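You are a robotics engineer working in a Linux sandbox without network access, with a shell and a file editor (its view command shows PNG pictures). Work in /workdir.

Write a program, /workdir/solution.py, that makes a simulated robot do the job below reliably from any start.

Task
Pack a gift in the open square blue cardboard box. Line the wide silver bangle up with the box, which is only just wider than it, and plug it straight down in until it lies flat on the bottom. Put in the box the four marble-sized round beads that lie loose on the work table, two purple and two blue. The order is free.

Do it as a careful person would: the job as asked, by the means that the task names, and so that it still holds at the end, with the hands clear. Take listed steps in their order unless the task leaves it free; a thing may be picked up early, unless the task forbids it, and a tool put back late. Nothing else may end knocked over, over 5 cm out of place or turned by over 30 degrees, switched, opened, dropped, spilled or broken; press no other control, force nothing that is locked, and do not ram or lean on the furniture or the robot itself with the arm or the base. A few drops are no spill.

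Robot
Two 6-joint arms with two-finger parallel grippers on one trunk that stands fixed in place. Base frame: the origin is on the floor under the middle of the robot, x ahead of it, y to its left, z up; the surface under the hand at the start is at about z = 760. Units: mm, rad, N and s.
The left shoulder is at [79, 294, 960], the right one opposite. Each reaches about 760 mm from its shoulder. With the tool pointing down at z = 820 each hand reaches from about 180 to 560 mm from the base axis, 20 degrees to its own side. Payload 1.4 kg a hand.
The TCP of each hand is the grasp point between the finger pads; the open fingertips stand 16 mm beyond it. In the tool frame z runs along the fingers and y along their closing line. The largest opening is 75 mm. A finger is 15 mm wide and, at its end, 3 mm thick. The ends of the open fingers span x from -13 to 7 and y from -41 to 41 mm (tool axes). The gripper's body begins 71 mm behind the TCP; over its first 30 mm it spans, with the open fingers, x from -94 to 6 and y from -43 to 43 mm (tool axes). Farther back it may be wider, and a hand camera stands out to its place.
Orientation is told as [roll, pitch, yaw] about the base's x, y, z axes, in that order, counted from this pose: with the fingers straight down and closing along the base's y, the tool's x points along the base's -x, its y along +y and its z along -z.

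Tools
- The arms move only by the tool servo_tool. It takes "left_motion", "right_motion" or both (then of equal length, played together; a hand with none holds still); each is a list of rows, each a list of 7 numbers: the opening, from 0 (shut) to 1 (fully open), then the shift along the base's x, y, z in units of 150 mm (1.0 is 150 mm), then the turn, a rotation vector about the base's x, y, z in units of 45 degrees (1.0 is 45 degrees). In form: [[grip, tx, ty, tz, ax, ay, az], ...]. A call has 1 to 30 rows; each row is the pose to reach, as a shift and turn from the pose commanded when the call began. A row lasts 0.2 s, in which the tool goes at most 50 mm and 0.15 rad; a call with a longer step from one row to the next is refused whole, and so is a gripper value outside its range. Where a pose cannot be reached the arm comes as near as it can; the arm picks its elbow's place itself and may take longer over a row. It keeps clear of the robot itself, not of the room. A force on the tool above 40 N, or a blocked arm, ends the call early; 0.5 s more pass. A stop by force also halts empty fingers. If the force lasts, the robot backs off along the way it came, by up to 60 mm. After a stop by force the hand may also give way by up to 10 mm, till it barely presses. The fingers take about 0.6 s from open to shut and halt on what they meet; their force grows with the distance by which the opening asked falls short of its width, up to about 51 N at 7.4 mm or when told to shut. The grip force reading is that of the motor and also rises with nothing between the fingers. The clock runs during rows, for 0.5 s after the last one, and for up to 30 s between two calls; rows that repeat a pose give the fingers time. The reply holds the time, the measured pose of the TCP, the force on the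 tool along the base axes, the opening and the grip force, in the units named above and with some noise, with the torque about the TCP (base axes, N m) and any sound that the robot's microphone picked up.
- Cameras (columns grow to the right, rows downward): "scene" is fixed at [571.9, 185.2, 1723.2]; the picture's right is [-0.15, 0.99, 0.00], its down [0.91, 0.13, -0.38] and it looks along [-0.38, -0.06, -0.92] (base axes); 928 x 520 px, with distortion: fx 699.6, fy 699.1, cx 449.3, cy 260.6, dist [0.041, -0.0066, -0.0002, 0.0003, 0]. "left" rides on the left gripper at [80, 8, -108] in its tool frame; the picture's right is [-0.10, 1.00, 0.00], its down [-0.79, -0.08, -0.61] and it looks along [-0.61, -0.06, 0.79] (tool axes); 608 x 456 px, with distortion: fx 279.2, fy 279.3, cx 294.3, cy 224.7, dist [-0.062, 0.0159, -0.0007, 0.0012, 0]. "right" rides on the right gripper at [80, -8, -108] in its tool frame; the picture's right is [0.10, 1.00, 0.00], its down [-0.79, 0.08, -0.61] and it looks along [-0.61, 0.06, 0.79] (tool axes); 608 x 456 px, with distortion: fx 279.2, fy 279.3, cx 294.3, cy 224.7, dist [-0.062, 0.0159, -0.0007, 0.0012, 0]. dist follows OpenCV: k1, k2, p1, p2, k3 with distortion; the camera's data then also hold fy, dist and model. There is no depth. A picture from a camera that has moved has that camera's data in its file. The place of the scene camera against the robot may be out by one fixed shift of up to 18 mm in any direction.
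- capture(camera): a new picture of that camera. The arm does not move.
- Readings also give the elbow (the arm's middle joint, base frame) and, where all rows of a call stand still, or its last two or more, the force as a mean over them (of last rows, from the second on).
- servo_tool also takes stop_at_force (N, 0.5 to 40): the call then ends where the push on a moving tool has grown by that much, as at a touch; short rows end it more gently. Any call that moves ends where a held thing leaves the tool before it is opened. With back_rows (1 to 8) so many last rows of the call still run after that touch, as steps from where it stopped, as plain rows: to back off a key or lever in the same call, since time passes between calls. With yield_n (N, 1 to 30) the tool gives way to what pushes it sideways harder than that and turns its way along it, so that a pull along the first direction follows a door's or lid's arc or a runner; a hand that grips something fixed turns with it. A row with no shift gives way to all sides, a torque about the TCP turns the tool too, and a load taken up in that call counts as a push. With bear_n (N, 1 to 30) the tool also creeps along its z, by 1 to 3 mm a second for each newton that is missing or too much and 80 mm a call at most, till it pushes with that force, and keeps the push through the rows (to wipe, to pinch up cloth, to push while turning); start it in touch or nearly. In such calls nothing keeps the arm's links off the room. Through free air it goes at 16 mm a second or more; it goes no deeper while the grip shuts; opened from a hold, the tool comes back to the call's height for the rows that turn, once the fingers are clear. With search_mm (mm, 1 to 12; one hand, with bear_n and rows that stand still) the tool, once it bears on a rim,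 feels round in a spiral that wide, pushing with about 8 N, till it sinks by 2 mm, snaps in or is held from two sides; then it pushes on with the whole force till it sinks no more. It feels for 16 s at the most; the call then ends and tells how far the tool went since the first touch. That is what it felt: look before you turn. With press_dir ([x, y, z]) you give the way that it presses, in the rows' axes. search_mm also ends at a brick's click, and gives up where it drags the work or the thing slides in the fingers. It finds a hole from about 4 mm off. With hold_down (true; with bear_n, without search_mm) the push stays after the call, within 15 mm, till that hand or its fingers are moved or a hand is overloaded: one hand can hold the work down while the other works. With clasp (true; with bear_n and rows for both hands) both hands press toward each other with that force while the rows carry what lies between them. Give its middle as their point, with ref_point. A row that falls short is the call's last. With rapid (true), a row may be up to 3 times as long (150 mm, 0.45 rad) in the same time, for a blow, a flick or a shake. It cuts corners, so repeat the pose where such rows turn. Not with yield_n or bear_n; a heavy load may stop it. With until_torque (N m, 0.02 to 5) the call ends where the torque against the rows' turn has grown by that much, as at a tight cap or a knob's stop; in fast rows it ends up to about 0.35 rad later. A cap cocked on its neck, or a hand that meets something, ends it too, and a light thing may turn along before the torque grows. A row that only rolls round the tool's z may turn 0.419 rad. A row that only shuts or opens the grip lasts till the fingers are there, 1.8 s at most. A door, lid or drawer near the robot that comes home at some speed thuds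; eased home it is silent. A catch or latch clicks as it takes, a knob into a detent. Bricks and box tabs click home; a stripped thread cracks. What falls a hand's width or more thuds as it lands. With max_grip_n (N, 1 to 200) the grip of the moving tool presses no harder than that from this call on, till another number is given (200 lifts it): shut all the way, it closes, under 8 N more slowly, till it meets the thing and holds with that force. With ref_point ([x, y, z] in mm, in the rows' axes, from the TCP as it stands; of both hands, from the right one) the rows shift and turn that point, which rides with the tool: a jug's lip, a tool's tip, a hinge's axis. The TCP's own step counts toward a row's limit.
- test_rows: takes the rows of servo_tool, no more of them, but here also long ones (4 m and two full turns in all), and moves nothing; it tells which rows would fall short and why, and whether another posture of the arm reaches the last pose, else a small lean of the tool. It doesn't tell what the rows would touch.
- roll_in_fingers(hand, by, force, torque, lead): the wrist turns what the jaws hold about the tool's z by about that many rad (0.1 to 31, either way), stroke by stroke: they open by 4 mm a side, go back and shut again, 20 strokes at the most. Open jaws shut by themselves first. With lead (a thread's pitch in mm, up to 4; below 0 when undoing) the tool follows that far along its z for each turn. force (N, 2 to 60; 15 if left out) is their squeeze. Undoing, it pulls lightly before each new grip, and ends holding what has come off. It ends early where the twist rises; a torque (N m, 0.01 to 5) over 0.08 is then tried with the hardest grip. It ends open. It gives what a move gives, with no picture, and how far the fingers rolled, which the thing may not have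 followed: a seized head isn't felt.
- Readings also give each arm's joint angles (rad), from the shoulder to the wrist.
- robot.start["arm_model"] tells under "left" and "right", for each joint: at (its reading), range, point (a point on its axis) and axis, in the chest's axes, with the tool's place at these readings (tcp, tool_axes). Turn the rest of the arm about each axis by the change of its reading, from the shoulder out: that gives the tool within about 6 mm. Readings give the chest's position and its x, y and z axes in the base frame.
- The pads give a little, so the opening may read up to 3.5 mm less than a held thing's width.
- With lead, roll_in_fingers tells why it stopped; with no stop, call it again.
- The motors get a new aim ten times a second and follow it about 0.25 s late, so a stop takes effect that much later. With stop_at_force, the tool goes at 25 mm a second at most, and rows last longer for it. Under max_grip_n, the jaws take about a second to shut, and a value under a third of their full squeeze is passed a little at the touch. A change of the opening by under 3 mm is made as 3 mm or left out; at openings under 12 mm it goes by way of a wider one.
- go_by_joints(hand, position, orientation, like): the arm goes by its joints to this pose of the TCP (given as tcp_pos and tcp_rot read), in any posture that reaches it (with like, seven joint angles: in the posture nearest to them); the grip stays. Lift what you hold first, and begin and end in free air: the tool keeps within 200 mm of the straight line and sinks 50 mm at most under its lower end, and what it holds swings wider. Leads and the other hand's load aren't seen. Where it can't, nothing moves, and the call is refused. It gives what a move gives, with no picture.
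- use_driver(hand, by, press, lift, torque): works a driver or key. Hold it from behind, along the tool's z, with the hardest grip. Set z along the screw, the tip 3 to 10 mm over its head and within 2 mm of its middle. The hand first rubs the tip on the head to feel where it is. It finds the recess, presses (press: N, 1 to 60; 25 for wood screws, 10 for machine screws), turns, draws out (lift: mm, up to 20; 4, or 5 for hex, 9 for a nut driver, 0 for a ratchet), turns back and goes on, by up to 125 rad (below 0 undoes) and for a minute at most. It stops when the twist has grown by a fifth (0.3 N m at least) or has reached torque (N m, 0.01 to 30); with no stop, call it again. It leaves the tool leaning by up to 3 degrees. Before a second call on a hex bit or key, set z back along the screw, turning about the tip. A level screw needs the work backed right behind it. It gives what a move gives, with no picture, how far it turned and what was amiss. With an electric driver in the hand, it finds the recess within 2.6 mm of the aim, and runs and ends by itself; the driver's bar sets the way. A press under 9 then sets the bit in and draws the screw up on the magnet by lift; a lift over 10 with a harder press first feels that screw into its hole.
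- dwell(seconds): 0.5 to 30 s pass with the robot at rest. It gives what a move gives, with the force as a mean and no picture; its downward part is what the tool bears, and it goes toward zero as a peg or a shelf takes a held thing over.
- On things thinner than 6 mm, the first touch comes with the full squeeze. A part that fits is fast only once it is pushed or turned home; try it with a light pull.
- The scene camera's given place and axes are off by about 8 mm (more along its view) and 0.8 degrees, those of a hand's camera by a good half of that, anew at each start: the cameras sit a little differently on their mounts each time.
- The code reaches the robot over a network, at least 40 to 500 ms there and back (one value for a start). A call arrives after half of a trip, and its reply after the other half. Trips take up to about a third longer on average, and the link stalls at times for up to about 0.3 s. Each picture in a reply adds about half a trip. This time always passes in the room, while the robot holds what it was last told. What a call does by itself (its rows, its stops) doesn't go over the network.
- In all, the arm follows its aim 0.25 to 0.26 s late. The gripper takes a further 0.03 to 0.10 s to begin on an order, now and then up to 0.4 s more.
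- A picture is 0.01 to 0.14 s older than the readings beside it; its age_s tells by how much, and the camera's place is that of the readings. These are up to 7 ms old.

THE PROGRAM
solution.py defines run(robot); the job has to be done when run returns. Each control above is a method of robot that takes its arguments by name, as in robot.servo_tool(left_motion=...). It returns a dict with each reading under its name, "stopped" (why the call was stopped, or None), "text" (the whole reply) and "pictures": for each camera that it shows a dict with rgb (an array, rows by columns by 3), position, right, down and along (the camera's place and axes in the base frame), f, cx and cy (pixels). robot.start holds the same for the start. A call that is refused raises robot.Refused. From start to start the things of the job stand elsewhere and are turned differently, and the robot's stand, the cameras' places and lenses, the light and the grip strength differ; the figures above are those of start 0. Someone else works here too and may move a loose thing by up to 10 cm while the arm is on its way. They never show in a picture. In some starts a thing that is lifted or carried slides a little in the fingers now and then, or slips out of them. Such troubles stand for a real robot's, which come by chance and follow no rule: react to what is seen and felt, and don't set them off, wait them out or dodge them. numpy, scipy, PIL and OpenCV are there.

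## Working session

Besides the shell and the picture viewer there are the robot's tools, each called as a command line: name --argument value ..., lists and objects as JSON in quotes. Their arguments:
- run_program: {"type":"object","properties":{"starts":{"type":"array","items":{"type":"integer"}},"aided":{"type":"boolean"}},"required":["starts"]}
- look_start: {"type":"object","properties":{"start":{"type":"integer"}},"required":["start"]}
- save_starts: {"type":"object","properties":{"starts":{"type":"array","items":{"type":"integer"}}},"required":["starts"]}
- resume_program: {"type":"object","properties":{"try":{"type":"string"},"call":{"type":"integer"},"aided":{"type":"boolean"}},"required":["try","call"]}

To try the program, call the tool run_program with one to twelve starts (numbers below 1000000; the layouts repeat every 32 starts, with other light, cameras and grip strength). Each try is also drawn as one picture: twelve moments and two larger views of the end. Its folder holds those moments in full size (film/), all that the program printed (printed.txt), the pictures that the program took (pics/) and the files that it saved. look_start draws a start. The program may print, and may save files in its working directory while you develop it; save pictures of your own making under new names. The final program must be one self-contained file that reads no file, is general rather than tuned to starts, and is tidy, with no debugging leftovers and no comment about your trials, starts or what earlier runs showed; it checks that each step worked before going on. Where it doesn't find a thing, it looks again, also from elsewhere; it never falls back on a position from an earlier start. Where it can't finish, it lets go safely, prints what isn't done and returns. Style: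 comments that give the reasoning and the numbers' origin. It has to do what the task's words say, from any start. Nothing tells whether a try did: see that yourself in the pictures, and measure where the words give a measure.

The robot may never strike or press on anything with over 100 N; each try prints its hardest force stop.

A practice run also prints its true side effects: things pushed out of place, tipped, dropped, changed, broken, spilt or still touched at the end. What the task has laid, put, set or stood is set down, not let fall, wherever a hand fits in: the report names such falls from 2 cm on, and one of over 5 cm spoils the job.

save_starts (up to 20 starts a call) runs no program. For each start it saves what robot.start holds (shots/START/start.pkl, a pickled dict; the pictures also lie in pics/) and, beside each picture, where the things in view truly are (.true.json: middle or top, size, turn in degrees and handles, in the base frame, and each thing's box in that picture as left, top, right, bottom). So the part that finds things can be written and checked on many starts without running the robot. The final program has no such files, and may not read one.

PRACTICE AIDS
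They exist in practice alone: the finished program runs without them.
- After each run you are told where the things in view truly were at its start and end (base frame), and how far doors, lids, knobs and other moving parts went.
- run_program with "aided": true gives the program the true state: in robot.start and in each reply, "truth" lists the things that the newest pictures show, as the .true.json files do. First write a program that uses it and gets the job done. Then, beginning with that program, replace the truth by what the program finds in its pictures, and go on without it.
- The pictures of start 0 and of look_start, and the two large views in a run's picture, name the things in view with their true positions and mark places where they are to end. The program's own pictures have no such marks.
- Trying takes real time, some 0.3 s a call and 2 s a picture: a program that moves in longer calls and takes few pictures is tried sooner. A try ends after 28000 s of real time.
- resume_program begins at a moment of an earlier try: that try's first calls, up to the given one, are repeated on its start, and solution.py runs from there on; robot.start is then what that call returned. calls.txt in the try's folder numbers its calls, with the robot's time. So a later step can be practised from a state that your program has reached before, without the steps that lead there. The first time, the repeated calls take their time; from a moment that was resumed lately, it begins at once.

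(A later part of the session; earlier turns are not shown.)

```bash
cd /workdir/dev && cat p2_vision.py
```

```text
# ---------------------------------------------------------------------------------- pictures

def camera_axes(picture):
    return nearest_rotation(np.array([picture["right"], picture["down"], picture["along"]]).T)


GAMMA = 2.2


def chroma(rgb):
    """(log blue/red, log green/red): colour without brightness, so shadows drop out.
    The 4 grey levels that are added calm the grain in dark places."""
    log = np.log(rgb + 4.0)
    return np.stack([log[..., 2] - log[..., 0], log[..., 1] - log[..., 0]], -1)


class View:
    """A picture with its lens, the camera's pose in the base frame and the table's height."""

    def __init__(self, picture, place=None, axes=None, table=TABLE_Z):
        self.image = np.asarray(picture["rgb"], np.float32)
        self.light = (self.image / 255) ** GAMMA          # a lens mixes light, not grey levels
        self.covered = np.zeros(self.image.shape[:2], np.uint8)
        self.place = np.array(picture["position"] if place is None else place, float)
        self.axes = camera_axes(picture) if axes is None else axes
        self.table = table
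        self.focal = np.array([picture["f"], picture.get("fy", picture["f"])], float)
        self.centre = np.array([picture["cx"], picture["cy"]], float)
        self.dist = np.array(picture.get("dist", np.zeros(5)), float)
        self.size = np.array(self.image.shape[1::-1])
        self.table_tint = self._table_tint()
        self.tint = chroma(cv2.GaussianBlur(self.image, (0, 0), 0.8)) - self.table_tint

    def _table_tint(self):
        """The table fills most of the work area, so its colour serves as the white balance.
        The darker half of the samples is left out: that is where the gripper is."""
        grid = np.mgrid[300:620:8, -450:450:8].reshape(2, -1).T
        pixels = self.pixel(np.c_[grid, np.full(len(grid), self.table)])
        pixels = pixels[self.shows(pixels)]
        colours = self.sample(pixels) if len(pixels) > 50 else self.image[::8, ::8].reshape(-1, 3)
        light = colours.sum(1)
        return np.median(chroma(colours[light >= np.median(light)]), 0)

    def lens(self, points):
        """Pixels of points given in the camera's axes (OpenCV's distortion model)."""
        depth = np.maximum(points[..., 2], 1e-3)
        x, y = np.clip(points[..., 0] / depth, -2, 2), np.clip(points[..., 1] / depth, -2, 2)
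        k1, k2, p1, p2, k3 = self.dist
        r2 = x * x + y * y
        radial = 1 + r2 * (k1 + r2 * (k2 + r2 * k3))
        return np.stack([x * radial + 2 * p1 * x * y + p2 * (r2 + 2 * x * x),
                         y * radial + p1 * (r2 + 2 * y * y) + 2 * p2 * x * y], -1) * self.focal + self.centre

    def pixel(self, points):
        return self.lens((np.asarray(points, float) - self.place) @ self.axes)

    def rays(self, pixels):
        """Unit directions in the base frame."""
        matrix = np.array([[self.focal[0], 0, self.centre[0]], [0, self.focal[1], self.centre[1]], [0, 0, 1]])
        flat = cv2.undistortPointsIter(np.asarray(pixels, float).reshape(-1, 1, 2), matrix, self.dist,
                                       None, None, (cv2.TERM_CRITERIA_COUNT, 20, 0))[:, 0]
        return unit(np.c_[flat, np.ones(len(flat))]) @ self.axes.T

    def on_level(self, pixel, height):
        """Where a pixel's ray meets the level `height` over the table; None if it never does."""
        ray = self.rays(pixel)[0]
        if ray[2] > -0.1:
            return None
        return self.place + ray * (self.table + height - self.place[2]) / ray[2]

    def shows(self, pixels, margin=3):
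        """Which pixels are in the picture and not covered by the hand or by what it holds."""
        column, row = np.moveaxis(np.clip(np.round(pixels), 0, self.size - 1).astype(int), -1, 0)
        return np.all((pixels >= margin) & (pixels <= self.size - 1 - margin), -1) & (self.covered[row, column] == 0)

    def cover(self, points, margin):
        """Marks the convex hull of these points, and `margin` pixels round it, as covered."""
        hull = cv2.convexHull(np.round(self.pixel(points)).astype(np.int32))
        cv2.fillConvexPoly(self.covered, hull, 1)
        cv2.polylines(self.covered, [hull], True, 1, 2 * margin + 1)

    def sample(self, pixels, image=None):
        image = self.image if image is None else image
        where = [pixels[..., 1], pixels[..., 0]]
        if image.ndim == 2:
            return map_coordinates(image, where, order=1, mode="nearest")
        return np.stack([map_coordinates(image[..., c], where, order=1, mode="nearest")
                         for c in range(image.shape[2])], -1)

    def scale(self, point):
        """Pixels per mm at a point."""
        return self.focal[0] / max((point - self.place) @ self.axes[:, 2], 1.0)


# Colours against the table's: the box is bluer and greener; both kinds of bead are far bluer
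# than green, which neither the box (about +0.3) nor the grey gripper (+0.15) is.
def is_teal(tint):
    return (tint[..., 0] > 0.42) & (tint[..., 1] > 0.26) & (tint[..., 0] - tint[..., 1] < 0.48)


def is_bead_coloured(tint):
    return tint[..., 0] - tint[..., 1] > 0.52


def is_purple(tint):
    """Of the beads, the purple ones have about -0.35 of green, the blue ones +0.3."""
    return tint[..., 1] < -0.05


def is_plain(tint):
    """Table, its shadows, or bare metal: on the way from the table's beige to grey."""
    return (np.abs(tint[..., 0] - 0.05) < 0.28) & (np.abs(tint[..., 1] - 0.42 * tint[..., 0]) < 0.08)


def is_not_blue(tint):
    return tint[..., 0] < 0.2


def blobs(mask, smallest):
    """(centre, area, pixels) of each connected patch of a mask."""
    count, labels, stats, centres = cv2.connectedComponentsWithStats(mask.astype(np.uint8))
    for i in range(1, count):
        x, y, width, height, area = stats[i]
        if area >= smallest:
            rows, columns = np.nonzero(labels[y:y + height, x:x + width] == i)
            yield centres[i], area, np.c_[columns + x, rows + y]


def robust(miss):
    """Residuals whose squares give Cauchy's loss, so that stray points hardly count."""
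    return np.sign(miss) * np.sqrt(np.log1p(miss ** 2))


def box_edge(view, inside, outside):
    """The rim is much bluer than the table.  The walls' foot hardly is, as the table's own
    light falls on it, but it is far darker than a shadow."""
    bluer = chroma(inside)[..., 0] - chroma(outside)[..., 0]
    darker = (outside[..., 0] + 4) / (inside[..., 0] + 4)
    return is_not_blue(chroma(outside) - view.table_tint) & ((bluer > 0.35) | (bluer > 0.06) & (darker > 1.8))


def bead_edge(view, inside, outside):
    return is_bead_coloured(chroma(inside) - view.table_tint) & ~is_bead_coloured(chroma(outside) - view.table_tint)


def finger_edge(view, inside, outside):
    return outside.mean(-1) > 1.3 * inside.mean(-1) + 5


def trace_outline(view, pixels, outward, reach, is_edge):
    """Looks up to `reach` pixels to both sides of a guessed outline for the true one.

    The outline is where the light is half way between that of its two sides; blur does not
    shift that point.  Returns the outline's pixels, and which of them are good."""
    step, side = 0.25, 8                                  # the sides are judged 2 px off
    offsets = np.arange(-reach - 3, reach + 3 + step / 2, step)
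    light = gaussian_filter1d(view.sample(pixels[:, None] + outward[:, None] * offsets[:, None], view.light), 1, axis=1)
    colours = 255 * light ** (1 / GAMMA)
    fits = is_edge(view, colours[:, 4:-4 - 2 * side], colours[:, 4 + 2 * side:-4])
    jump = np.linalg.norm(colours[:, 8 + side:-side] - colours[:, side:-8 - side], axis=2) * fits
    found, good = pixels.copy(), np.zeros(len(pixels), bool)
    for i in np.nonzero(jump.max(1) > 0)[0]:
        j = int(np.argmax(jump[i])) + 4 + side
        inner = light[i, j - side - 2:j - side + 1].mean(0)
        outer = light[i, j + side + 2:j + side + 5].mean(0)
        share = (light[i, j - side:j + side + 1] - outer) @ (inner - outer) / np.sum((inner - outer) ** 2)
        crossings = np.nonzero((share[:-1] >= 0.5) & (share[1:] < 0.5))[0]
        if len(crossings) == 1:
            k = crossings[0]
            found[i] += outward[i] * (offsets[j - side + k] + step * (share[k] - 0.5) / (share[k] - share[k + 1]))
            good[i] = True
    return found, good & view.shows(found)


# A finger's outline as its hand's camera sees it: down the outer edge, across the end, and up
# the far edge of the gripping face.  Tool axes; y counts from the gripping face outward.
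FINGER_OUTLINE = np.array([[7.6, 18.2, -38], [7.4, 12.5, -24], [7.3, 7.5, -11.4], [7.1, 5.05, 3], [7, 2.9, 16],
                           [7, 0, 16], [-4.6, 0, 16], [-21.8, 0.2, -4], [-38, 1.5, -22]])


def finger_outline(width):
    """Points about 2 mm apart along both fingers' outlines, the way that the outline runs at
    each, and the side (+1 or -1) of the finger."""
    points, ways, sides = [], [], []
    for side in (-1, 1):
        corners = (FINGER_OUTLINE + [0, width / 2, 0]) * [1, side, 1]
        for a, b in zip(corners, corners[1:]):
            count = max(2, int(np.linalg.norm(b - a) / 2))
            points.append(a + np.outer((np.arange(count) + 1) / (count + 1), b - a))
            ways.append(np.tile(unit(b - a), (count, 1)))
            sides += [side] * count
    return np.vstack(points), np.vstack(ways), np.array(sides)


def fit_mount(picture, width, place, axes):
    """Where a hand's camera really sits in its tool frame, from the outline of the fingers.
    `place` and `axes` are its nominal mount.  Returns the mount and the share of the outline
    that was seen."""
    view = View(picture)
    view.place, view.axes = place, axes
    points, ways, sides = finger_outline(width)
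    pixels = view.pixel(points)
    along = unit(view.pixel(points + ways) - pixels)
    normals = along[:, ::-1] * [1, -1] * -sides[:, None]
    # First the shift, within 12 mm, that best lays the outline on dark-to-light edges.
    shifts = np.mgrid[-12:12.1:1, -12:12.1:1, -12:12.1:3].reshape(3, -1).T @ axes.T
    trial = view.pixel(points[::2] - shifts[:, None])
    grey = cv2.GaussianBlur(np.log(view.image.mean(2) + 8), (0, 0), 1.2)
    rise = view.sample(trial + 2 * normals[::2], grey) - view.sample(trial - 2 * normals[::2], grey)
    x = np.r_[shifts[np.argmax(np.tanh(rise / 0.4).sum(1))], 0, 0, 0]

    def outline(x):
        return view.lens((points - place - x[:3]) @ turn(x[3:]) @ axes)

    for reach in (4, 2, 1):
        found, good = trace_outline(view, outline(x), normals, reach, finger_edge)

        def misfit(x):
            miss = np.sum((outline(x) - found) * normals, 1)[good]
            return np.r_[robust(miss / (0.25 * reach)) / 3, x[:3] / 4, x[3:] / (0.3 * DEG)]

        x = least_squares(misfit, x, x_scale=[1] * 3 + [0.005] * 3, method="lm").x
    close = good & (np.abs(np.sum((outline(x) - found) * normals, 1)) < 0.6)
    return place + x[:3], turn(x[3:]) @ axes, min(close[sides > 0].mean(), close[sides < 0].mean())


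# A box: the middle of its underside, its axes, and how many pixels of its outline were seen.
Box = namedtuple("Box", "place axes seen")
BOX_CORNERS = np.array([[x * BOX_HALF, y * BOX_HALF, z] for z in (0, BOX_HEIGHT)
                        for x, y in ((-1, -1), (1, -1), (1, 1), (-1, 1))])


def box_outline(view, place, axes):
    """Points along the box's outline (in its own axes), their pixels and outward normals."""
    corners = view.pixel(BOX_CORNERS @ axes.T + place)
    hull = cv2.convexHull(corners.astype(np.float32), returnPoints=False)[:, 0]
    points, normals = [np.zeros((0, 3))], [np.zeros((0, 2))]
    for a, b in zip(hull, np.roll(hull, -1)):
        along = corners[b] - corners[a]
        length = np.linalg.norm(along)
        if 8 < length < 1000:
            share = np.linspace(3 / length, 1 - 3 / length, int(length / 2))[:, None]
            normal = np.array([along[1], -along[0]]) / length
            points.append(BOX_CORNERS[a] * (1 - share) + BOX_CORNERS[b] * share)
            normals.append(np.tile(normal * np.sign(normal @ (corners[a] - corners.mean(0))), (len(share), 1)))
    points = np.vstack(points)
    return points, view.pixel(points @ axes.T + place), np.vstack(normals)


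def fit_box(view, place, axes, tilt_spread, height_spread, search=8.0, least_seen=0.75):
    """Fits the box's outline, starting up to `search` mm off.  The spreads tell how far it may
    seem to lean and to be off the table, which is how far the camera's pose may be wrong."""
    first = max(3.0, search * view.scale(place))
    for reach in (first, max(3.0, first / 2), 3.0, 1.5, 1.5):
        points, pixels, normals = box_outline(view, place, axes)
        found, good = trace_outline(view, pixels, normals, round(reach), box_edge)
        if good.sum() < 20:
            return None
        noise = max(0.25, reach / 6)

        def misfit(x):
            new_place, new_axes = place + x[3:], turn(x[:3]) @ axes
            miss = np.sum((view.pixel(points[good] @ new_axes.T + new_place) - found[good]) * normals[good], 1)
            # Neighbouring points err alike, so about twelve of them count as one measurement.
            return np.r_[robust(miss / noise) / 3.5, new_axes[:2, 2] / tilt_spread,
                         (new_place[2] - view.table) / height_spread, x[3:] / 50]

        x = least_squares(misfit, np.zeros(6), x_scale=[0.01] * 3 + [1] * 3, method="lm").x
        place, axes = place + x[3:], turn(x[:3]) @ axes
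    miss = np.sum((view.pixel(points @ axes.T + place) - found) * normals, 1)
    close = good & (np.abs(miss) < 1.0)
    # Edges that face all ways pin the box down; one or two alone would not.
    spread = np.linalg.eigvalsh(np.cov(normals[close].T))[0] if close.sum() > 10 else 0.0
    seen = close.sum() / max(view.shows(found).sum(), 1)
    if close.mean() < 0.3 or seen < least_seen or spread < 0.04:
        return None
    return Box(place, axes, seen)


def find_box(view, tilt_spread, height_spread, least_seen=0.75):
    """The box anywhere in the picture, or None."""
    mask = cv2.morphologyEx(is_teal(view.tint).astype(np.uint8), cv2.MORPH_OPEN, np.ones((3, 3)))
    mask = cv2.morphologyEx(mask, cv2.MORPH_CLOSE, np.ones((7, 7)))
    for centre, area, pixels in sorted(blobs(mask, 200), key=lambda blob: -blob[1])[:3]:
        middle = view.on_level(centre, BOX_HEIGHT / 2)
        if middle is None or not in_work_area(middle) or area < 0.2 * (2 * BOX_HALF * view.scale(middle)) ** 2:
            continue
        place = middle - UP * BOX_HEIGHT / 2
        # Start from the turn whose outline reaches as far as the patch does in all directions.
        ways = np.array([np.cos(np.arange(24) * 15 * DEG), np.sin(np.arange(24) * 15 * DEG)])
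        extent = (pixels @ ways).max(0)
        turns = [turn(UP * yaw) for yaw in np.arange(0, 90, 5) * DEG]
        turns.sort(key=lambda axes: np.abs((view.pixel(BOX_CORNERS @ axes.T + place) @ ways).max(0) - extent).sum())
        for axes in turns[:6:5]:
            box = fit_box(view, place, axes, tilt_spread, height_spread, 12.0, least_seen)
            if box:
                return box
    return None


def fit_bead(view, centre, distance):
    """Fits a ball's outline, which is a cone of rays.  Returns its axis, the distance that the
    cone's width gives, and the share of the outline that was seen."""
    axis, sine = view.rays(centre)[0], BEAD_RADIUS / distance
    angles = np.arange(48) * np.pi / 24
    for reach in (max(2, round(0.4 * sine * view.focal[0])), 2, 1):
        across = unit(np.cross(axis, view.axes[:, 1]))
        cone = axis * np.sqrt(1 - sine ** 2) + sine * (np.outer(np.cos(angles), across)
                                                       + np.outer(np.sin(angles), np.cross(axis, across)))
        pixels = view.pixel(view.place + cone)
        found, good = trace_outline(view, pixels, unit(pixels - pixels.mean(0)), reach, bead_edge)
        if good.sum() < 14:
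            return None
        rays, weight = view.rays(found), good.astype(float)
        for _ in range(6):
            # On the cone, ray . axis / cos(half angle) = 1: linear in the scaled axis.
            scaled = np.linalg.lstsq(rays * weight[:, None], weight, rcond=None)[0]
            axis, half = unit(scaled), np.arccos(np.clip(1 / np.linalg.norm(scaled), 0.9, 1))
            miss = (np.arccos(np.clip(rays @ axis, -1, 1)) - half) * view.focal[0]
            weight = good / np.sqrt(1 + (miss / 0.3) ** 4)
        sine = max(np.sin(half), 1e-3)
    return axis, BEAD_RADIUS / sine, np.mean(good & (np.abs(miss) < 0.6))


def find_beads(view, least_seen=0.6):
    """The middles of all blue or purple balls of the beads' size that lie on the table."""
    mask = cv2.morphologyEx(is_bead_coloured(view.tint).astype(np.uint8), cv2.MORPH_CLOSE, np.ones((3, 3)))
    beads = []
    for centre, area, pixels in blobs(mask, 20):
        place = view.on_level(centre, BEAD_RADIUS)
        if place is None or not in_work_area(place):
            continue
        radius = BEAD_RADIUS * view.scale(place)
        count = area / (np.pi * radius ** 2)
        if not 0.3 < count < 5:
            continue
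        # Beads that touch make one patch: try its parts too.
        starts = [centre]
        for parts in range(2, min(BEAD_COUNT, int(count + 1.7)) + 1):
            starts += list(split(pixels, parts))
        for start in starts:
            fit = fit_bead(view, start, np.linalg.norm(place - view.place))
            if fit is None or fit[2] < least_seen or fit[0][2] > -0.1:
                continue
            axis, distance, _ = fit
            on_table = (view.table + BEAD_RADIUS - view.place[2]) / axis[2]
            bead = view.place + axis * on_table
            # The other beads on the bench are half this size.
            if 0.75 < distance / on_table < 1.3 and all(gap(bead, other) > BEAD_RADIUS for other in beads):
                beads.append(bead)
    return beads


def split(pixels, parts):
    """Middles of `parts` compact pieces of a patch (k-means from far-apart seeds)."""
    seeds = [pixels[np.argmax(np.linalg.norm(pixels - pixels.mean(0), axis=1))]]
    while len(seeds) < parts:
        seeds.append(pixels[np.argmax(np.min([np.linalg.norm(pixels - s, axis=1) for s in seeds], 0))])
    seeds = np.array(seeds, float)
    for _ in range(6):
        owner = np.argmin(np.linalg.norm(pixels[:, None] - seeds, axis=2), 1)
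        seeds = np.array([pixels[owner == k].mean(0) if (owner == k).any() else seeds[k] for k in range(parts)])
    return seeds


def find_packed(view, box):
    """The middles of the beads inside the bangle, two of each colour at most.

    They merge with one another and with their images in its wall, so outlines fail here.  In a
    map of their level, this takes the place where a ball covers most of one colour, then the next."""
    grid = np.stack(np.mgrid[-40:41, -40:41], -1)
    places = box.place + np.dstack([grid, np.full(grid.shape[:2], BOX_FLOOR + BEAD_RADIUS)])
    pixels, ray = view.pixel(places), unit(places[40, 40] - view.place)
    tint = view.sample(pixels, view.tint)
    coloured = is_bead_coloured(tint) & view.shows(pixels)
    inside = np.linalg.norm(grid, axis=2) < BANGLE_INNER - BEAD_RADIUS + 2

    def ball(offsets, radius):
        return np.sum(offsets ** 2, -1) - (offsets @ ray[:2]) ** 2 < radius ** 2

    kernel, beads = ball(grid[25:56, 25:56], BEAD_RADIUS), []
    for left in (coloured & is_purple(tint), coloured & ~is_purple(tint)):
        for _ in range(BEAD_COUNT // 2):
            share = cv2.filter2D(left.astype(float), -1, kernel / kernel.sum()) * inside
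            best = np.unravel_index(np.argmax(share), share.shape)
            # The wall hides up to two thirds of a bead; a mirror image fills a fifth of one.
            if share[best] > 0.3:
                beads.append(places[best])
                left &= ~ball(grid - grid[best], BEAD_RADIUS + 2)
    return beads


# The bangle: the middle of its top rim, its axis, and the share of the rim that was seen.
Ring = namedtuple("Ring", "place axis seen")


def circle(place, axis, radius, count=120):
    angles = np.arange(count) * 2 * np.pi / count
    first = unit(np.cross(axis, [0.0, 1.0, 0.0]))
    return place + radius * (np.outer(np.cos(angles), first) + np.outer(np.sin(angles), np.cross(axis, first)))


def rim_candidates(view):
    """The bangle's sides mirror the table and hardly show, but its top mirrors the room as a
    thin light or dark line.  In a map of the level of that top, this looks for circles along
    which such a line runs.  Each line counts the same however strong it is, so that clutter
    with a few hard edges loses against a faint whole circle."""
    grid = np.stack(np.mgrid[WORK_X[0] - 40:WORK_X[1] + 40, WORK_Y[0] - 40:WORK_Y[1] + 40], -1)
    pixels = view.pixel(np.dstack([grid, np.full(grid.shape[:2], view.table + BANGLE_HEIGHT)]))
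    grey = np.log(view.image.mean(2) + 12)
    level = cv2.remap(grey, pixels.astype(np.float32), None, cv2.INTER_LINEAR, borderMode=cv2.BORDER_REPLICATE)
    level = cv2.GaussianBlur(level, (0, 0), 1.3)
    xx, yy, xy = (cv2.Sobel(level, -1, dx, dy, ksize=3) / 4 for dx, dy in ((0, 2), (2, 0), (1, 1)))
    # The line's direction as a doubled angle, the same for light and dark lines.
    plain = cv2.erode(is_plain(view.tint).astype(np.uint8), np.ones((5, 5)))
    usable = view.shows(pixels) * cv2.remap(plain, pixels.astype(np.float32), None, cv2.INTER_NEAREST)
    gain = np.sign(xx + yy) * usable / (np.hypot(xx - yy, 2 * xy) + 0.008)
    cosine, sine = ((xx - yy) * gain).astype(np.float32), (2 * xy * gain).astype(np.float32)
    kx, ky = np.mgrid[-42:43, -42:43]
    doubled = 2 * np.arctan2(ky, kx)
    score = np.zeros(level.shape, np.float32)
    for radius in BANGLE_RIM + np.array([-2.0, 0.0, 2.0]):    # the camera's height is uncertain
        band = np.exp(-0.5 * ((np.hypot(kx, ky) - radius) / 1.3) ** 2)
        band /= band.sum()
        score = np.maximum(score, cv2.filter2D(cosine, -1, band * np.cos(doubled), borderType=cv2.BORDER_CONSTANT)
                           + cv2.filter2D(sine, -1, band * np.sin(doubled), borderType=cv2.BORDER_CONSTANT))
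    for _ in range(3):
        i, j = np.unravel_index(np.argmax(score), score.shape)
        yield np.r_[grid[i, j], view.table + BANGLE_HEIGHT], float(score[i, j])
        score[max(0, i - 25):i + 25, max(0, j - 25):j + 25] = 0


def fit_rim(view, place, axis, tilt_spread, place_spread, on_blue):
    """Fits a circle to the line along the bangle's top, starting up to 4 mm off.  The spreads
    tell how far the start is to be trusted (for its place: along x, y and z).  Against the blue
    box that line is always the lighter, above all in red, and the dark lines are gaps."""
    grey = np.log((view.image[..., 0] if on_blue else view.image.mean(2)) + 12)
    start_place, start_axis = place, axis
    scale = view.scale(place)
    width = max(1.0, 1.0 * scale)                         # half the line's width, in pixels
    for reach in (4.0 * scale, 2.0 * scale, 1.5 * scale, 1.5 * scale):
        pixels = view.pixel(circle(place, axis, BANGLE_RIM))
        along = unit(np.roll(pixels, 1, 0) - np.roll(pixels, -1, 0))
        normals = along[:, ::-1] * [1, -1]
        offsets = np.arange(-reach - 4 * width, reach + 4 * width, 0.25)
        profile = view.sample(pixels[:, None] + normals[:, None] * offsets[:, None], grey)
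        # How far a place stands out from both its sides: a line does, a mere edge does not.
        shift = int(round(2 * width / 0.25))
        smooth = gaussian_filter1d(profile, 1.0 * width, axis=1)
        rise, fall = smooth - np.roll(smooth, shift, 1), smooth - np.roll(smooth, -shift, 1)
        line = np.maximum(np.minimum(rise, fall), 0.0 if on_blue else np.maximum(-np.maximum(rise, fall), 0.0))
        line = gaussian_filter1d(line ** 2, 2.5 * width, axis=1) * (np.abs(offsets) <= reach)
        good = (line.max(1) > 0.03 ** 2) & view.shows(pixels)
        found = pixels + normals * offsets[np.argmax(line, 1)][:, None]
        if good.sum() < 25:
            return None
        noise = max(0.5, reach / 5)

        def miss_of(x):
            ring = (circle(place, axis, BANGLE_RIM) - place) @ turn([x[3], x[4], 0]).T + place + x[:3]
            return np.sum((view.pixel(ring) - found) * normals, 1)

        def misfit(x):
            return np.r_[robust(miss_of(x)[good] / noise) / 2.5, (place + x[:3] - start_place) / place_spread,
                         (turn([x[3], x[4], 0]) @ axis - start_axis) / tilt_spread]

        x = least_squares(misfit, np.zeros(5), x_scale=[1, 1, 1, 0.02, 0.02], method="lm").x
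        close = good & (np.abs(miss_of(x)) < max(0.8, 0.6 * scale))
        seen = np.mean(close * np.minimum(np.sqrt(line.max(1)) / 0.4, 1.0))      # faint stretches count less
        place, axis = place + x[:3], turn([x[3], x[4], 0]) @ axis
    return Ring(place, axis, seen)


def best_rim(view, starts, tilt_spread, place_spread, on_blue=False):
    """The best fit from several starts, each a place and an axis."""
    rings = [fit_rim(view, *start, tilt_spread, np.array(place_spread), on_blue) for start in starts]
    return max((ring for ring in rings if ring), key=lambda ring: ring.seen, default=None)


def find_bangle(view, least_score, near, within):
    """The bangle where it lies flat on the table, at most `within` mm from `near`, or None.
    The shadow along its foot is a circle too, and seems nearer: so fits also start beyond."""
    for place, score in rim_candidates(view):
        if score > least_score and in_work_area(place) and gap(place, near) < within:
            away = unit((place - view.place) * [1, 1, 0])
            return best_rim(view, [(place + away * step, UP) for step in (0, 6, 12, 18)], 1.5 * DEG, (20.0, 20.0, 12.0))
    return None


def find_bangle_at_box(view, box):
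    """The bangle where it is in the box, on it or against it, or None.  It may lean by up to 30
    degrees, with its lowest point anywhere from the table to the box's rim.  All such poses are
    tried on a map of thin light lines, and the best are fitted."""
    scale = view.scale(box.place + UP * BOX_HEIGHT)
    red = np.log(cv2.GaussianBlur(view.image[..., 0], (0, 0), 0.7) + 12)
    lines = cv2.morphologyEx(red, cv2.MORPH_TOPHAT, np.ones((1 + 2 * round(1.5 * scale),) * 2))
    lines = cv2.GaussianBlur(np.minimum(lines / 0.4, 1.0) * (view.covered == 0), (0, 0), 1.3 * scale)
    shifts, poses = np.mgrid[-72:73:3, -72:73:3, 2:BOX_HEIGHT:11].reshape(3, -1).T, []
    for lean, count in ((0.0, 1), (10 * DEG, 6), (20 * DEG, 12), (30 * DEG, 18)):
        tops = box.place + shifts + UP * (BANGLE_HEIGHT * np.cos(lean) + BANGLE_RIM * np.sin(lean))
        for heading in np.arange(count) * 2 * np.pi / count:
            axis = turn(UP * heading) @ turn([0.0, lean, 0.0]) @ UP
            score = view.sample(view.pixel(tops[:, None] + circle(np.zeros(3), axis, BANGLE_RIM, 36)), lines).mean(1)
            poses.append((score.max(), (tops[np.argmax(score)], axis)))
    poses.sort(key=lambda pose: -pose[0])
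    ring = best_rim(view, [pose for _, pose in poses[:6]], 10 * DEG, (10.0, 10.0, 10.0), on_blue=True)
    # The box's own edges make up to an eighth of a rim; against the table a true one is faint.
    return ring if ring and ring.seen > 0.16 else None
```

```bash
cd /workdir/dev && cat p3_arm.py; cat trace.py; cat inject.py
```

```text
# -------------------------------------------------------------------------------------- arms

class Setback(Exception):
    """A step did not work out; the job goes on from a fresh look at the table."""


class Missing(Exception):
    """A thing is nowhere to be found."""


def hand_axes(heading, tilt):
    """Tool axes whose fingers lean by `tilt` toward `heading`; the closing line is level."""
    return turn(UP * heading) @ turn([0.0, -tilt, 0.0]) @ TOOL_DOWN


def finger_section(width, side, z):
    """Corners of a finger's cross-section at `z` along the tool."""
    thickness = np.interp(z, FINGER_OUTLINE[:5, 2], FINGER_OUTLINE[:5, 1])
    far = TIP_X - TIP_WIDTH - FINGER_FLARE * (TIP_Z - z)
    return np.array([[x, side * (width / 2 + y), z]
                     for x, y in ((TIP_X, 0), (TIP_X, thickness), (far, TIP_THICKNESS), (far, 0))])


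class Chain:
    """An arm's six joints, from the robot's own model of it."""

    def __init__(self, start, side):
        model = start["arm_model"][side]
        chest, frame = np.array(start["chest position"]), nearest_rotation(np.transpose(start["chest axes"]))
        self.used = np.any(model["axis"], axis=1)
        self.rest, self.limits = np.array(model["at"])[self.used], np.array(model["range"])[self.used]
        self.pivots = np.array(model["point"])[self.used] @ frame.T + chest
        self.hinges = unit(np.array(model["axis"])[self.used] @ frame.T)
        self.place = frame @ model["tcp"] + chest
        self.axes = frame @ nearest_rotation(np.transpose(model["tool_axes"]))

    def swing(self, joints):
        """How far the first joint has turned the arm's plane."""
        return turn(self.hinges[0] * (joints[0] - self.rest[0]))

    def forward(self, joints, lean):
        """The tool's place, axes and Jacobian.  `lean` is the turn from its axes as read to its
        true ones.  That comes from the wrist: so it swings with the arm's plane, and it shifts
        the TCP as the hand tilts away from upright."""
        rotation, shift, hinges, pivots = np.eye(3), np.zeros(3), [], []
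        for hinge, pivot, angle in zip(self.hinges, self.pivots, joints - self.rest):
            hinges.append(rotation @ hinge)
            pivots.append(rotation @ pivot + shift)
            rotation = rotation @ turn(hinge * angle)
            shift = pivots[-1] - rotation @ pivot
        place = rotation @ self.place + shift
        change, hand = turn(self.swing(joints) @ lean), place - pivots[3]
        motions = np.stack([np.cross(hinges, place - np.array(pivots)), hinges], 1)
        motions[3:] = motions[3:] @ change.T
        tilted = hand + UP * np.linalg.norm(hand)
        return place + change @ tilted - tilted, change @ rotation @ self.axes, motions.reshape(6, 6).T

    def solve(self, place, axes, lean, joints):
        """The joints for a pose, searched from `joints`, and the miss (1 rad counts as 200 mm)."""
        weights = np.repeat([1.0, 200.0], 3)
        for _ in range(25):
            now_place, now_axes, jacobian = self.forward(joints, lean)
            miss = np.r_[place - now_place, turn_vector(axes @ now_axes.T)] * weights
            if np.abs(miss).max() < 0.02:
                break
            jacobian = jacobian * weights[:, None]
            step = np.linalg.solve(jacobian.T @ jacobian + 25 * np.eye(6), jacobian.T @ miss)
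            joints = np.clip(joints + step * min(1.0, 0.4 / np.abs(step).max()), *self.limits.T)
        return joints, np.abs(miss).max()


AS_READ = np.zeros(3)
# Friction holds each joint until its command is about this far ahead (rad).
DEAD_BAND = np.array([2.5, 11.0, 6.5, 4.5, 3.0, 3.5]) / 1000
# Each joint is a spring toward its command (N mm a rad); the wrist's are very soft.
STIFFNESS = np.array([80.0, 80.0, 80.0, 10.0, 10.0, 10.0]) * 1000
ROW_TIME, ROW_SHIFT, ROW_TURN, MOST_ROWS = 0.2, 150.0, 45 * DEG, 30


class Arm:
    """One arm with its gripper and camera.  Its poses are the readings, turned by `lean`."""

    def __init__(self, robot, side):
        self.robot, self.side = robot, side
        self.chain = Chain(robot.start, side)
        self.lean = AS_READ
        self.levelled = False
        self.table = TABLE_Z                 # the table's height by this arm's readings, where it last looked
        self.table_at_box = TABLE_Z
        self.opening = OPENING               # as asked; `width` is as read
        self.read(robot.start)
        self.command = self.aim = self.joints
        self.picture = picture = robot.start["pictures"][side]
        self.mount = self.nominal_mount = (self.axes.T @ (picture["position"] - self.place),
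                                           self.axes.T @ camera_axes(picture))
        self.mount_fits = []
        self.refine_mount(picture)

    def read(self, reply):
        # The joints are told to 1 mrad, which is 0.5 mm; the TCP's place is told finer.
        joints = np.array(reply[f"{self.side}_joint angles"])[self.chain.used]
        axes = self.chain.forward(joints, AS_READ)[1]
        self.joints = self.chain.solve(np.array(reply[f"{self.side}_tcp_pos"]), axes, AS_READ, joints)[0]
        self.place, self.axes, _ = self.chain.forward(self.joints, self.lean)
        self.width = reply[f"{self.side}_width"]
        self.push = reply[f"{self.side}_force"][2]

    def point(self, in_tool):
        return in_tool @ self.axes.T + self.place

    def bearing(self, place):
        """The direction from the arm's first joint to a place."""
        return np.arctan2(*(place - self.chain.pivots[0])[1::-1])

    def can_reach(self, place, axes):
        """With 0.1 rad to spare in each joint, and the elbow short of its stretched pose."""
        joints = self.chain.rest.copy()
        joints[0] += self.chain.hinges[0, 2] * wrap(self.bearing(place) - self.bearing(self.chain.place))
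        joints, miss = self.chain.solve(place, axes, self.lean, joints)
        low, high = self.chain.limits.T
        return miss < 0.5 and np.all((joints > low + 0.1) & (joints < high - 0.1)) and joints[2] > 0.85

    def is_clear(self, place, axes):
        """Whether the robot itself leaves room for this pose."""
        row = self.row(self.joints, self.chain.solve(place, axes, self.lean, self.joints)[0])
        return f"{self.side} hand would fall short" not in self.robot.test_rows(**{f"{self.side}_motion": [row]})

    def row(self, begin, end):
        (place, axes, _), (new_place, new_axes, _) = (self.chain.forward(q, AS_READ) for q in (begin, end))
        return np.r_[self.opening / OPENING, (new_place - place) / ROW_SHIFT,
                     turn_vector(new_axes @ axes.T) / ROW_TURN].tolist()

    def path(self, place, axes, speed):
        """One pose a row along a straight line, eased in and out over two rows.  The hand's yaw
        counts from the arm's bearing, so that the wrist never takes the way past its end."""
        angles = [Rotation.from_matrix(a @ TOOL_DOWN).as_euler("xyz") for a in (self.axes, axes)]
        for each, where in zip(angles, (self.place, place)):
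            each[2] = wrap(each[2] - self.bearing(where))
        swing = abs(self.bearing(place) - self.bearing(self.place)) + np.linalg.norm(angles[1] - angles[0])
        count = np.ceil(max(np.linalg.norm(place - self.place) / (speed * ROW_TIME), swing / 0.12))
        steps = np.convolve(np.ones(max(int(count), 1)), np.ones(3 if count > 2 else 2))
        for share in np.cumsum(steps) / steps.sum():
            where = self.place + share * (place - self.place)
            between = angles[0] + share * (angles[1] - angles[0]) + UP * self.bearing(where)
            yield where, Rotation.from_euler("xyz", between).as_matrix() @ TOOL_DOWN

    def move(self, place, axes, speed):
        """Moves the TCP on a straight line.  Returns why the robot stopped early, or None."""
        return self.steer([(*pose, 0.0) for pose in self.path(place, axes, speed)])

    def steer(self, course):
        """Follows a course of places, tool axes and forces to bear down with, one a row.

        A joint that turns back first has to cross its dead band, worth up to 10 mm at the hand.
        So each joint's command is led by that band in the way that the joint is to go."""
        joints, lead, commands = self.joints, self.command - self.joints, [self.command]
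        for place, axes, force in course:
            previous, joints = joints, self.chain.solve(place, axes, self.lean, joints)[0]
            lead = np.clip(lead + 12 * (joints - previous), -DEAD_BAND, DEAD_BAND)
            command = joints + lead + self.winding(joints, force)
            step = self.row(commands[-1], command)
            # A row may go 50 mm and 0.15 rad at most.
            parts = 1 + int(max(np.linalg.norm(step[1:4]) * ROW_SHIFT / 47, np.linalg.norm(step[4:]) * ROW_TURN / 0.14))
            commands += list(np.linspace(commands[-1], command, parts + 1)[1:])
        self.aim = joints
        for first in range(1, len(commands), MOST_ROWS):
            stopped = self.follow(commands[first:first + MOST_ROWS])
            if stopped:
                return stopped
        return None

    def winding(self, joints, force):
        """How far to wind up the joints' springs for a plumb force at the TCP.  An aim far below
        would not do: the soft wrist would bend, and the fingers would skid the way they lean."""
        return -force * self.chain.forward(joints, self.lean)[2][2] / STIFFNESS

    def follow(self, commands):
        stopped = self.send([self.row(self.command, command) for command in commands])
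        # After a stop the robot takes the tool's pose as its command.
        self.command = self.joints if stopped else commands[-1]
        return stopped

    def send(self, rows, **options):
        try:
            reply = self.robot.servo_tool(**{f"{self.side}_motion": rows}, **options)
        except self.robot.Refused as refusal:
            raise Setback(f"the {self.side} arm refused a move: {refusal}") from refusal
        self.read(reply)
        return reply["stopped"]

    def go(self, place, axes, speed=180.0, within=5.0):
        """Moves through free air, and on until the readings are `within` mm of the aim."""
        for _ in range(4):
            stopped = self.move(place, axes, speed)
            if stopped:
                raise Setback(f"the {self.side} arm was stopped: {stopped}")
            miss = np.linalg.norm(self.place - place)
            # A miss of a few mm is mostly chance.  A larger one would come again, so more of it is
            # booked as a shift of the command, which the next rows take back.
            self.command = self.command + np.clip(miss / 11, 0.25, 0.8) * (self.joints - self.aim)
            if miss < within:
                return
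        if miss > 12:
            raise Setback(f"the {self.side} arm can't get to {place.round()}")

    def touch_down(self, place, axes):
        """Goes down through `place` until the fingertips rest on something.  Returns its height.

        Friction blurs both the force and the place that are read.  But the arm is soft (under 1 N a
        mm), so falling well short of the aim, or a little short with a push, is a gentle sign of it."""
        for beyond in (8.0, 16.0, 24.0, 32.0):
            self.move(place - UP * beyond, axes, 40.0)
            short = self.place[2] - (place[2] - beyond)
            if short > 12 or short > 4.5 and self.push > 6:
                self.follow([self.joints])
                return self.point(np.array([TIP_X, 0.0, TIP_Z]))[2]
        raise Setback(f"the {self.side} hand doesn't meet the table")

    def press(self, depth, axes, force):
        """Pushes straight down for `depth` until `force` is read, and eases off again.
        The robot stops a push at 40 N and backs off; then it is done again more gently."""
        end = self.chain.solve(self.place - UP * depth, axes, self.lean, self.joints)[0]
        wound, rows = force - 3.0, 20
        for _ in range(4):
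            command = end + self.winding(end, wound)
            stopped = self.follow(list(np.linspace(self.command, command, rows + 1)[1:]) + [command] * 4)
            if not stopped and self.push > force - 2:
                break
            wound, rows = (wound - 5.0, 20) if stopped else (wound + min(force - self.push, 10.0), 5)
        for rows in (8, 2):
            self.follow(list(np.linspace(self.command, self.joints, rows + 1)[1:]))

    def set_opening(self, *openings, **options):
        """Goes through these openings, one a row."""
        if openings[-1] != self.opening:
            self.opening = openings[-1]
            self.send([[opening / OPENING] + [0.0] * 6 for opening in openings], **options)

    def refine_mount(self, picture):
        """Wide open fingers are the best ruler for the camera's mount; the median of a few
        pictures keeps a dark background in one of them from spoiling it."""
        place, axes = self.nominal_mount
        if self.width > OPENING - 2 and len(self.mount_fits) < 5:
            new_place, new_axes, seen = fit_mount(picture, self.width, place, axes)
            if seen > 0.5:
                self.mount_fits.append(np.r_[new_place - place, turn_vector(new_axes @ axes.T)])
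                change = np.median(self.mount_fits, 0)
                self.mount = place + change[:3], turn(change[3:]) @ axes

    def look(self):
        self.picture = self.robot.capture(camera=self.side)["pictures"][self.side]
        self.refine_mount(self.picture)
        return self.view()

    def view(self):
        """The last picture, with the fingers and the gripper's body marked as covering it."""
        view = View(self.picture, self.point(self.mount[0]), self.axes @ self.mount[1], self.table)
        for side in (-1, 1):
            for ends in ((16, 3), (3, -11), (-11, -38), (-38, -60)):
                view.cover(self.point(np.vstack([finger_section(self.width, side, z) for z in ends])), 2)
        view.cover(self.point(np.array([[x, y, -71] for x in (-94, 6) for y in (-60, 60)])), 4)
        return view

    def level_by(self, box):
        """The box stands flat, so whatever lean it shows is the error of this arm's readings.
        Takes that out, and returns the box as the arm now sees it."""
        place, axes = self.place, self.axes
        self.lean = self.lean + self.chain.swing(self.joints).T @ np.cross(box.axes[:, 2], UP)
        self.place, self.axes, _ = self.chain.forward(self.joints, self.lean)
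        change = self.axes @ axes.T
        box = Box(self.place + change @ (box.place - place), change @ box.axes, box.seen)
        self.table = self.table_at_box = box.place[2]
        self.levelled = True
        return box



# ---- dev tracing
import pickle as _pk, time as _tm
np.set_printoptions(precision=1, suppress=True, linewidth=200)
_LOG = []
_OUT = []
def _say(*a):
    _OUT.append(' '.join(str(x) for x in a))
_print = print
def print(*a):
    _say('##', *a); _print(*a)
class _Robot:
    def __init__(s, r):
        s._r = r; s.start = r.start; s.Refused = r.Refused; s.n = 0; s.last = r.start; s.truth = None
        _LOG.append(('start', _pack(r.start)))
    def __getattr__(s, name):
        def call(**k):
            rep = getattr(s._r, name)(**k); s.n += 1
            if name != 'test_rows': _LOG.append((name, s.n, {a: b for a, b in k.items()}, _pack(rep)))
            if name == 'servo_tool': s.last = rep
            if name == 'test_rows': _say(f'[{s.n}] test', rep['text'][:150])
            if name == 'capture':
                _say(f'[{s.n}] capture', k['camera']); rep['pictures'][k['camera']]['n'] = s.n; s.truth = rep.get('truth')
            return rep
        return call
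def _pack(rep):
    rep = dict(rep)
    rep['pictures'] = {c: {k: v for k, v in p.items() if k != 'rgb'} for c, p in rep.get('pictures', {}).items()}
    return rep
_VIEWS = []
_vinit = View.__init__
def _view_init(s, picture, *a, **k):
    _vinit(s, picture, *a, **k); s.n = picture.get('n', 0); s.pic = {k: v for k, v in picture.items() if k != 'rgb'}; s.found = []; s.info = {}
    _VIEWS.append(s)
    for v in _VIEWS[:-6]:
        if v.size[0] < 700: v.image = v.light = v.tint = None
View.__init__ = _view_init
def _wrap(name):
    f = globals()[name]
    def g(view, *a, **k):
        t = _tm.process_time(); _wrap.depth += 1
        try: r = f(view, *a, **k)
        finally: _wrap.depth -= 1
        if _wrap.depth == 0:
            for x in (r if isinstance(r, list) else [r]):
                if x is not None: view.found.append(('Bead', (x, x, 1)) if isinstance(x, np.ndarray) else (type(x).__name__, tuple(x)))
            def d(x):
                if x is None: return 'None'
                if isinstance(x, Box): return f'Box {x.place} yaw {np.degrees(np.arctan2(x.axes[1,0],x.axes[0,0]))%90:.1f} lean {x.axes[:2,2]/DEG} {x.seen:.2f}'
                if isinstance(x, Ring): return f'Ring {x.place} lean {x.axis[:2]/DEG} {x.seen:.2f}'
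                return f'Bead {x}'
            _say(f'     {name}', ' | '.join(d(x) for x in (r if isinstance(r, list) else [r])), f'({_tm.process_time()-t:.1f}s)')
        return r
    globals()[name] = g
_wrap.depth = 0
for _n in ('fit_box', 'find_box', 'fit_rim', 'best_rim', 'find_bangle', 'find_beads', 'find_packed', 'find_bangle_at_box'): _wrap(_n)
_aview = Arm.view
def _arm_view(s):
    v = _aview(s); v.info = dict(side=s.side, place=s.place, axes=s.axes, width=s.width, mount=s.mount, lean=s.lean, joints=s.joints); return v
Arm.view = _arm_view
_move, _open = Arm.move, Arm.set_opening
def _arm_move(s, place, axes, speed, **k):
    d = place - s.place; r = _move(s, place, axes, speed, **k); L = s.robot.last
    _say(f'[{s.robot.n}] t={L["t"]:.0f} {s.side[0]} to', place, 'rpy', Rotation.from_matrix(axes @ TOOL_DOWN).as_euler('xyz') / DEG, 'd', d, 'err', s.place - place, turn_vector(s.axes @ axes.T) / DEG, 'F', L[s.side + '_force'], 'w', s.width, (r or '')[:200], L.get('sound', ''))
    return r
def _arm_open(s, *openings, **k):
    opening = openings[-1]
    if opening == s.opening: return
    p = s.place; _open(s, *openings, **k); L = s.robot.last
    _say(f'[{s.robot.n}] t={L["t"]:.0f} {s.side[0]} opening {opening:.0f} -> {s.width} force', L[s.side + '_grasp_force'], 'moved', s.place - p, 'F', L[s.side + '_force'], L['stopped'] or '', L.get('sound', ''))
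Arm.move, Arm.set_opening = _arm_move, _arm_open
_follow = Arm.follow
def _arm_follow(s, commands, **k):
    import sys
    p, A = s.place, s.axes; r = _follow(s, commands, **k); L = s.robot.last
    if sys._getframe(1).f_code.co_name == 'press' or sys._getframe(2).f_code.co_name == 'level_off':
        _say(f'[{s.robot.n}] t={L["t"]:.0f} {s.side[0]} press moved', s.place - p, 'turned', turn_vector(s.axes @ A.T) / DEG, 'F', L[s.side + '_force'], L[s.side + '_ft_torque'], 'w', s.width, (r or '')[:200], L.get('sound', ''))
    return r
Arm.follow = _arm_follow
_run = run
def run(robot):
    try: _run(_Robot(robot))
    except Exception:
        import traceback; _say(traceback.format_exc()); _print(traceback.format_exc()[-600:])
    finally:
        open('trace.txt', 'w').write('\n'.join(_OUT) + '\n')
        _pk.dump(dict(log=_LOG, views=[dict(n=v.n, pic=v.pic, place=v.place, axes=v.axes, table=v.table, found=v.found, info=v.info, covered=cv2.imencode('.png', v.covered)[1]) for v in _VIEWS if v.found or v.info or v.size[0] > 700]), open('trace.pkl', 'wb'))

# ---- dev: drop the bangle or a bead once, at a phase chosen by layout
def run(robot):
    job = Job(robot)
    box = [t for t in robot.start['truth'] if t['name'] == 'gift box'][0]['centre']
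    PH = {(299, 93): 'bangle near', (414, 48): 'bangle near', (496, 6): 'bangle edge', (435, -146): 'bangle h20', (400, 99): 'bangle h2',
          (351, -75): 'bead half', (465, 106): 'bead wall', (472, 121): 'bead over', (532, 51): 'bead h4', (354, -109): 'bead wall', (360, -37): 'bead half'}
    kind, phase = PH[min(PH, key=lambda k: gap(k, box))].split()
    print('phase', kind, phase)
    state = dict(done=False)
    carry = job.carry
    def drop():
        state['done'] = True
        a = job.arm
        if kind == 'bangle': a.set_opening(20.0); a.set_opening(OPENING)
        else: a.set_opening(13.0, 16.0, 20.0); a.set_opening(0.0)
        print('dropped'); a.look()
        job.check_hold()
    def new_carry(place, rise, axes, *a):
        if not state['done'] and job.load.kind == kind and job.in_box(place):
            here = job.load_place(); d = level(here - place)
            if phase in ('half', 'near', 'edge', 'wall'):
                carry(place + d * dict(half=85, near=52, edge=30, wall=41)[phase], rise, axes); drop()
            carry(place, rise, axes, *a)
            if phase in (f'h{rise - BOX_HEIGHT:.0f}', 'over'): drop()
        else: carry(place, rise, axes, *a)
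    job.carry = new_carry
    job.work(job.bangle_step, 12)
    if kind == 'bead': job.work(job.bead_step, 30)
    job.finish()
```

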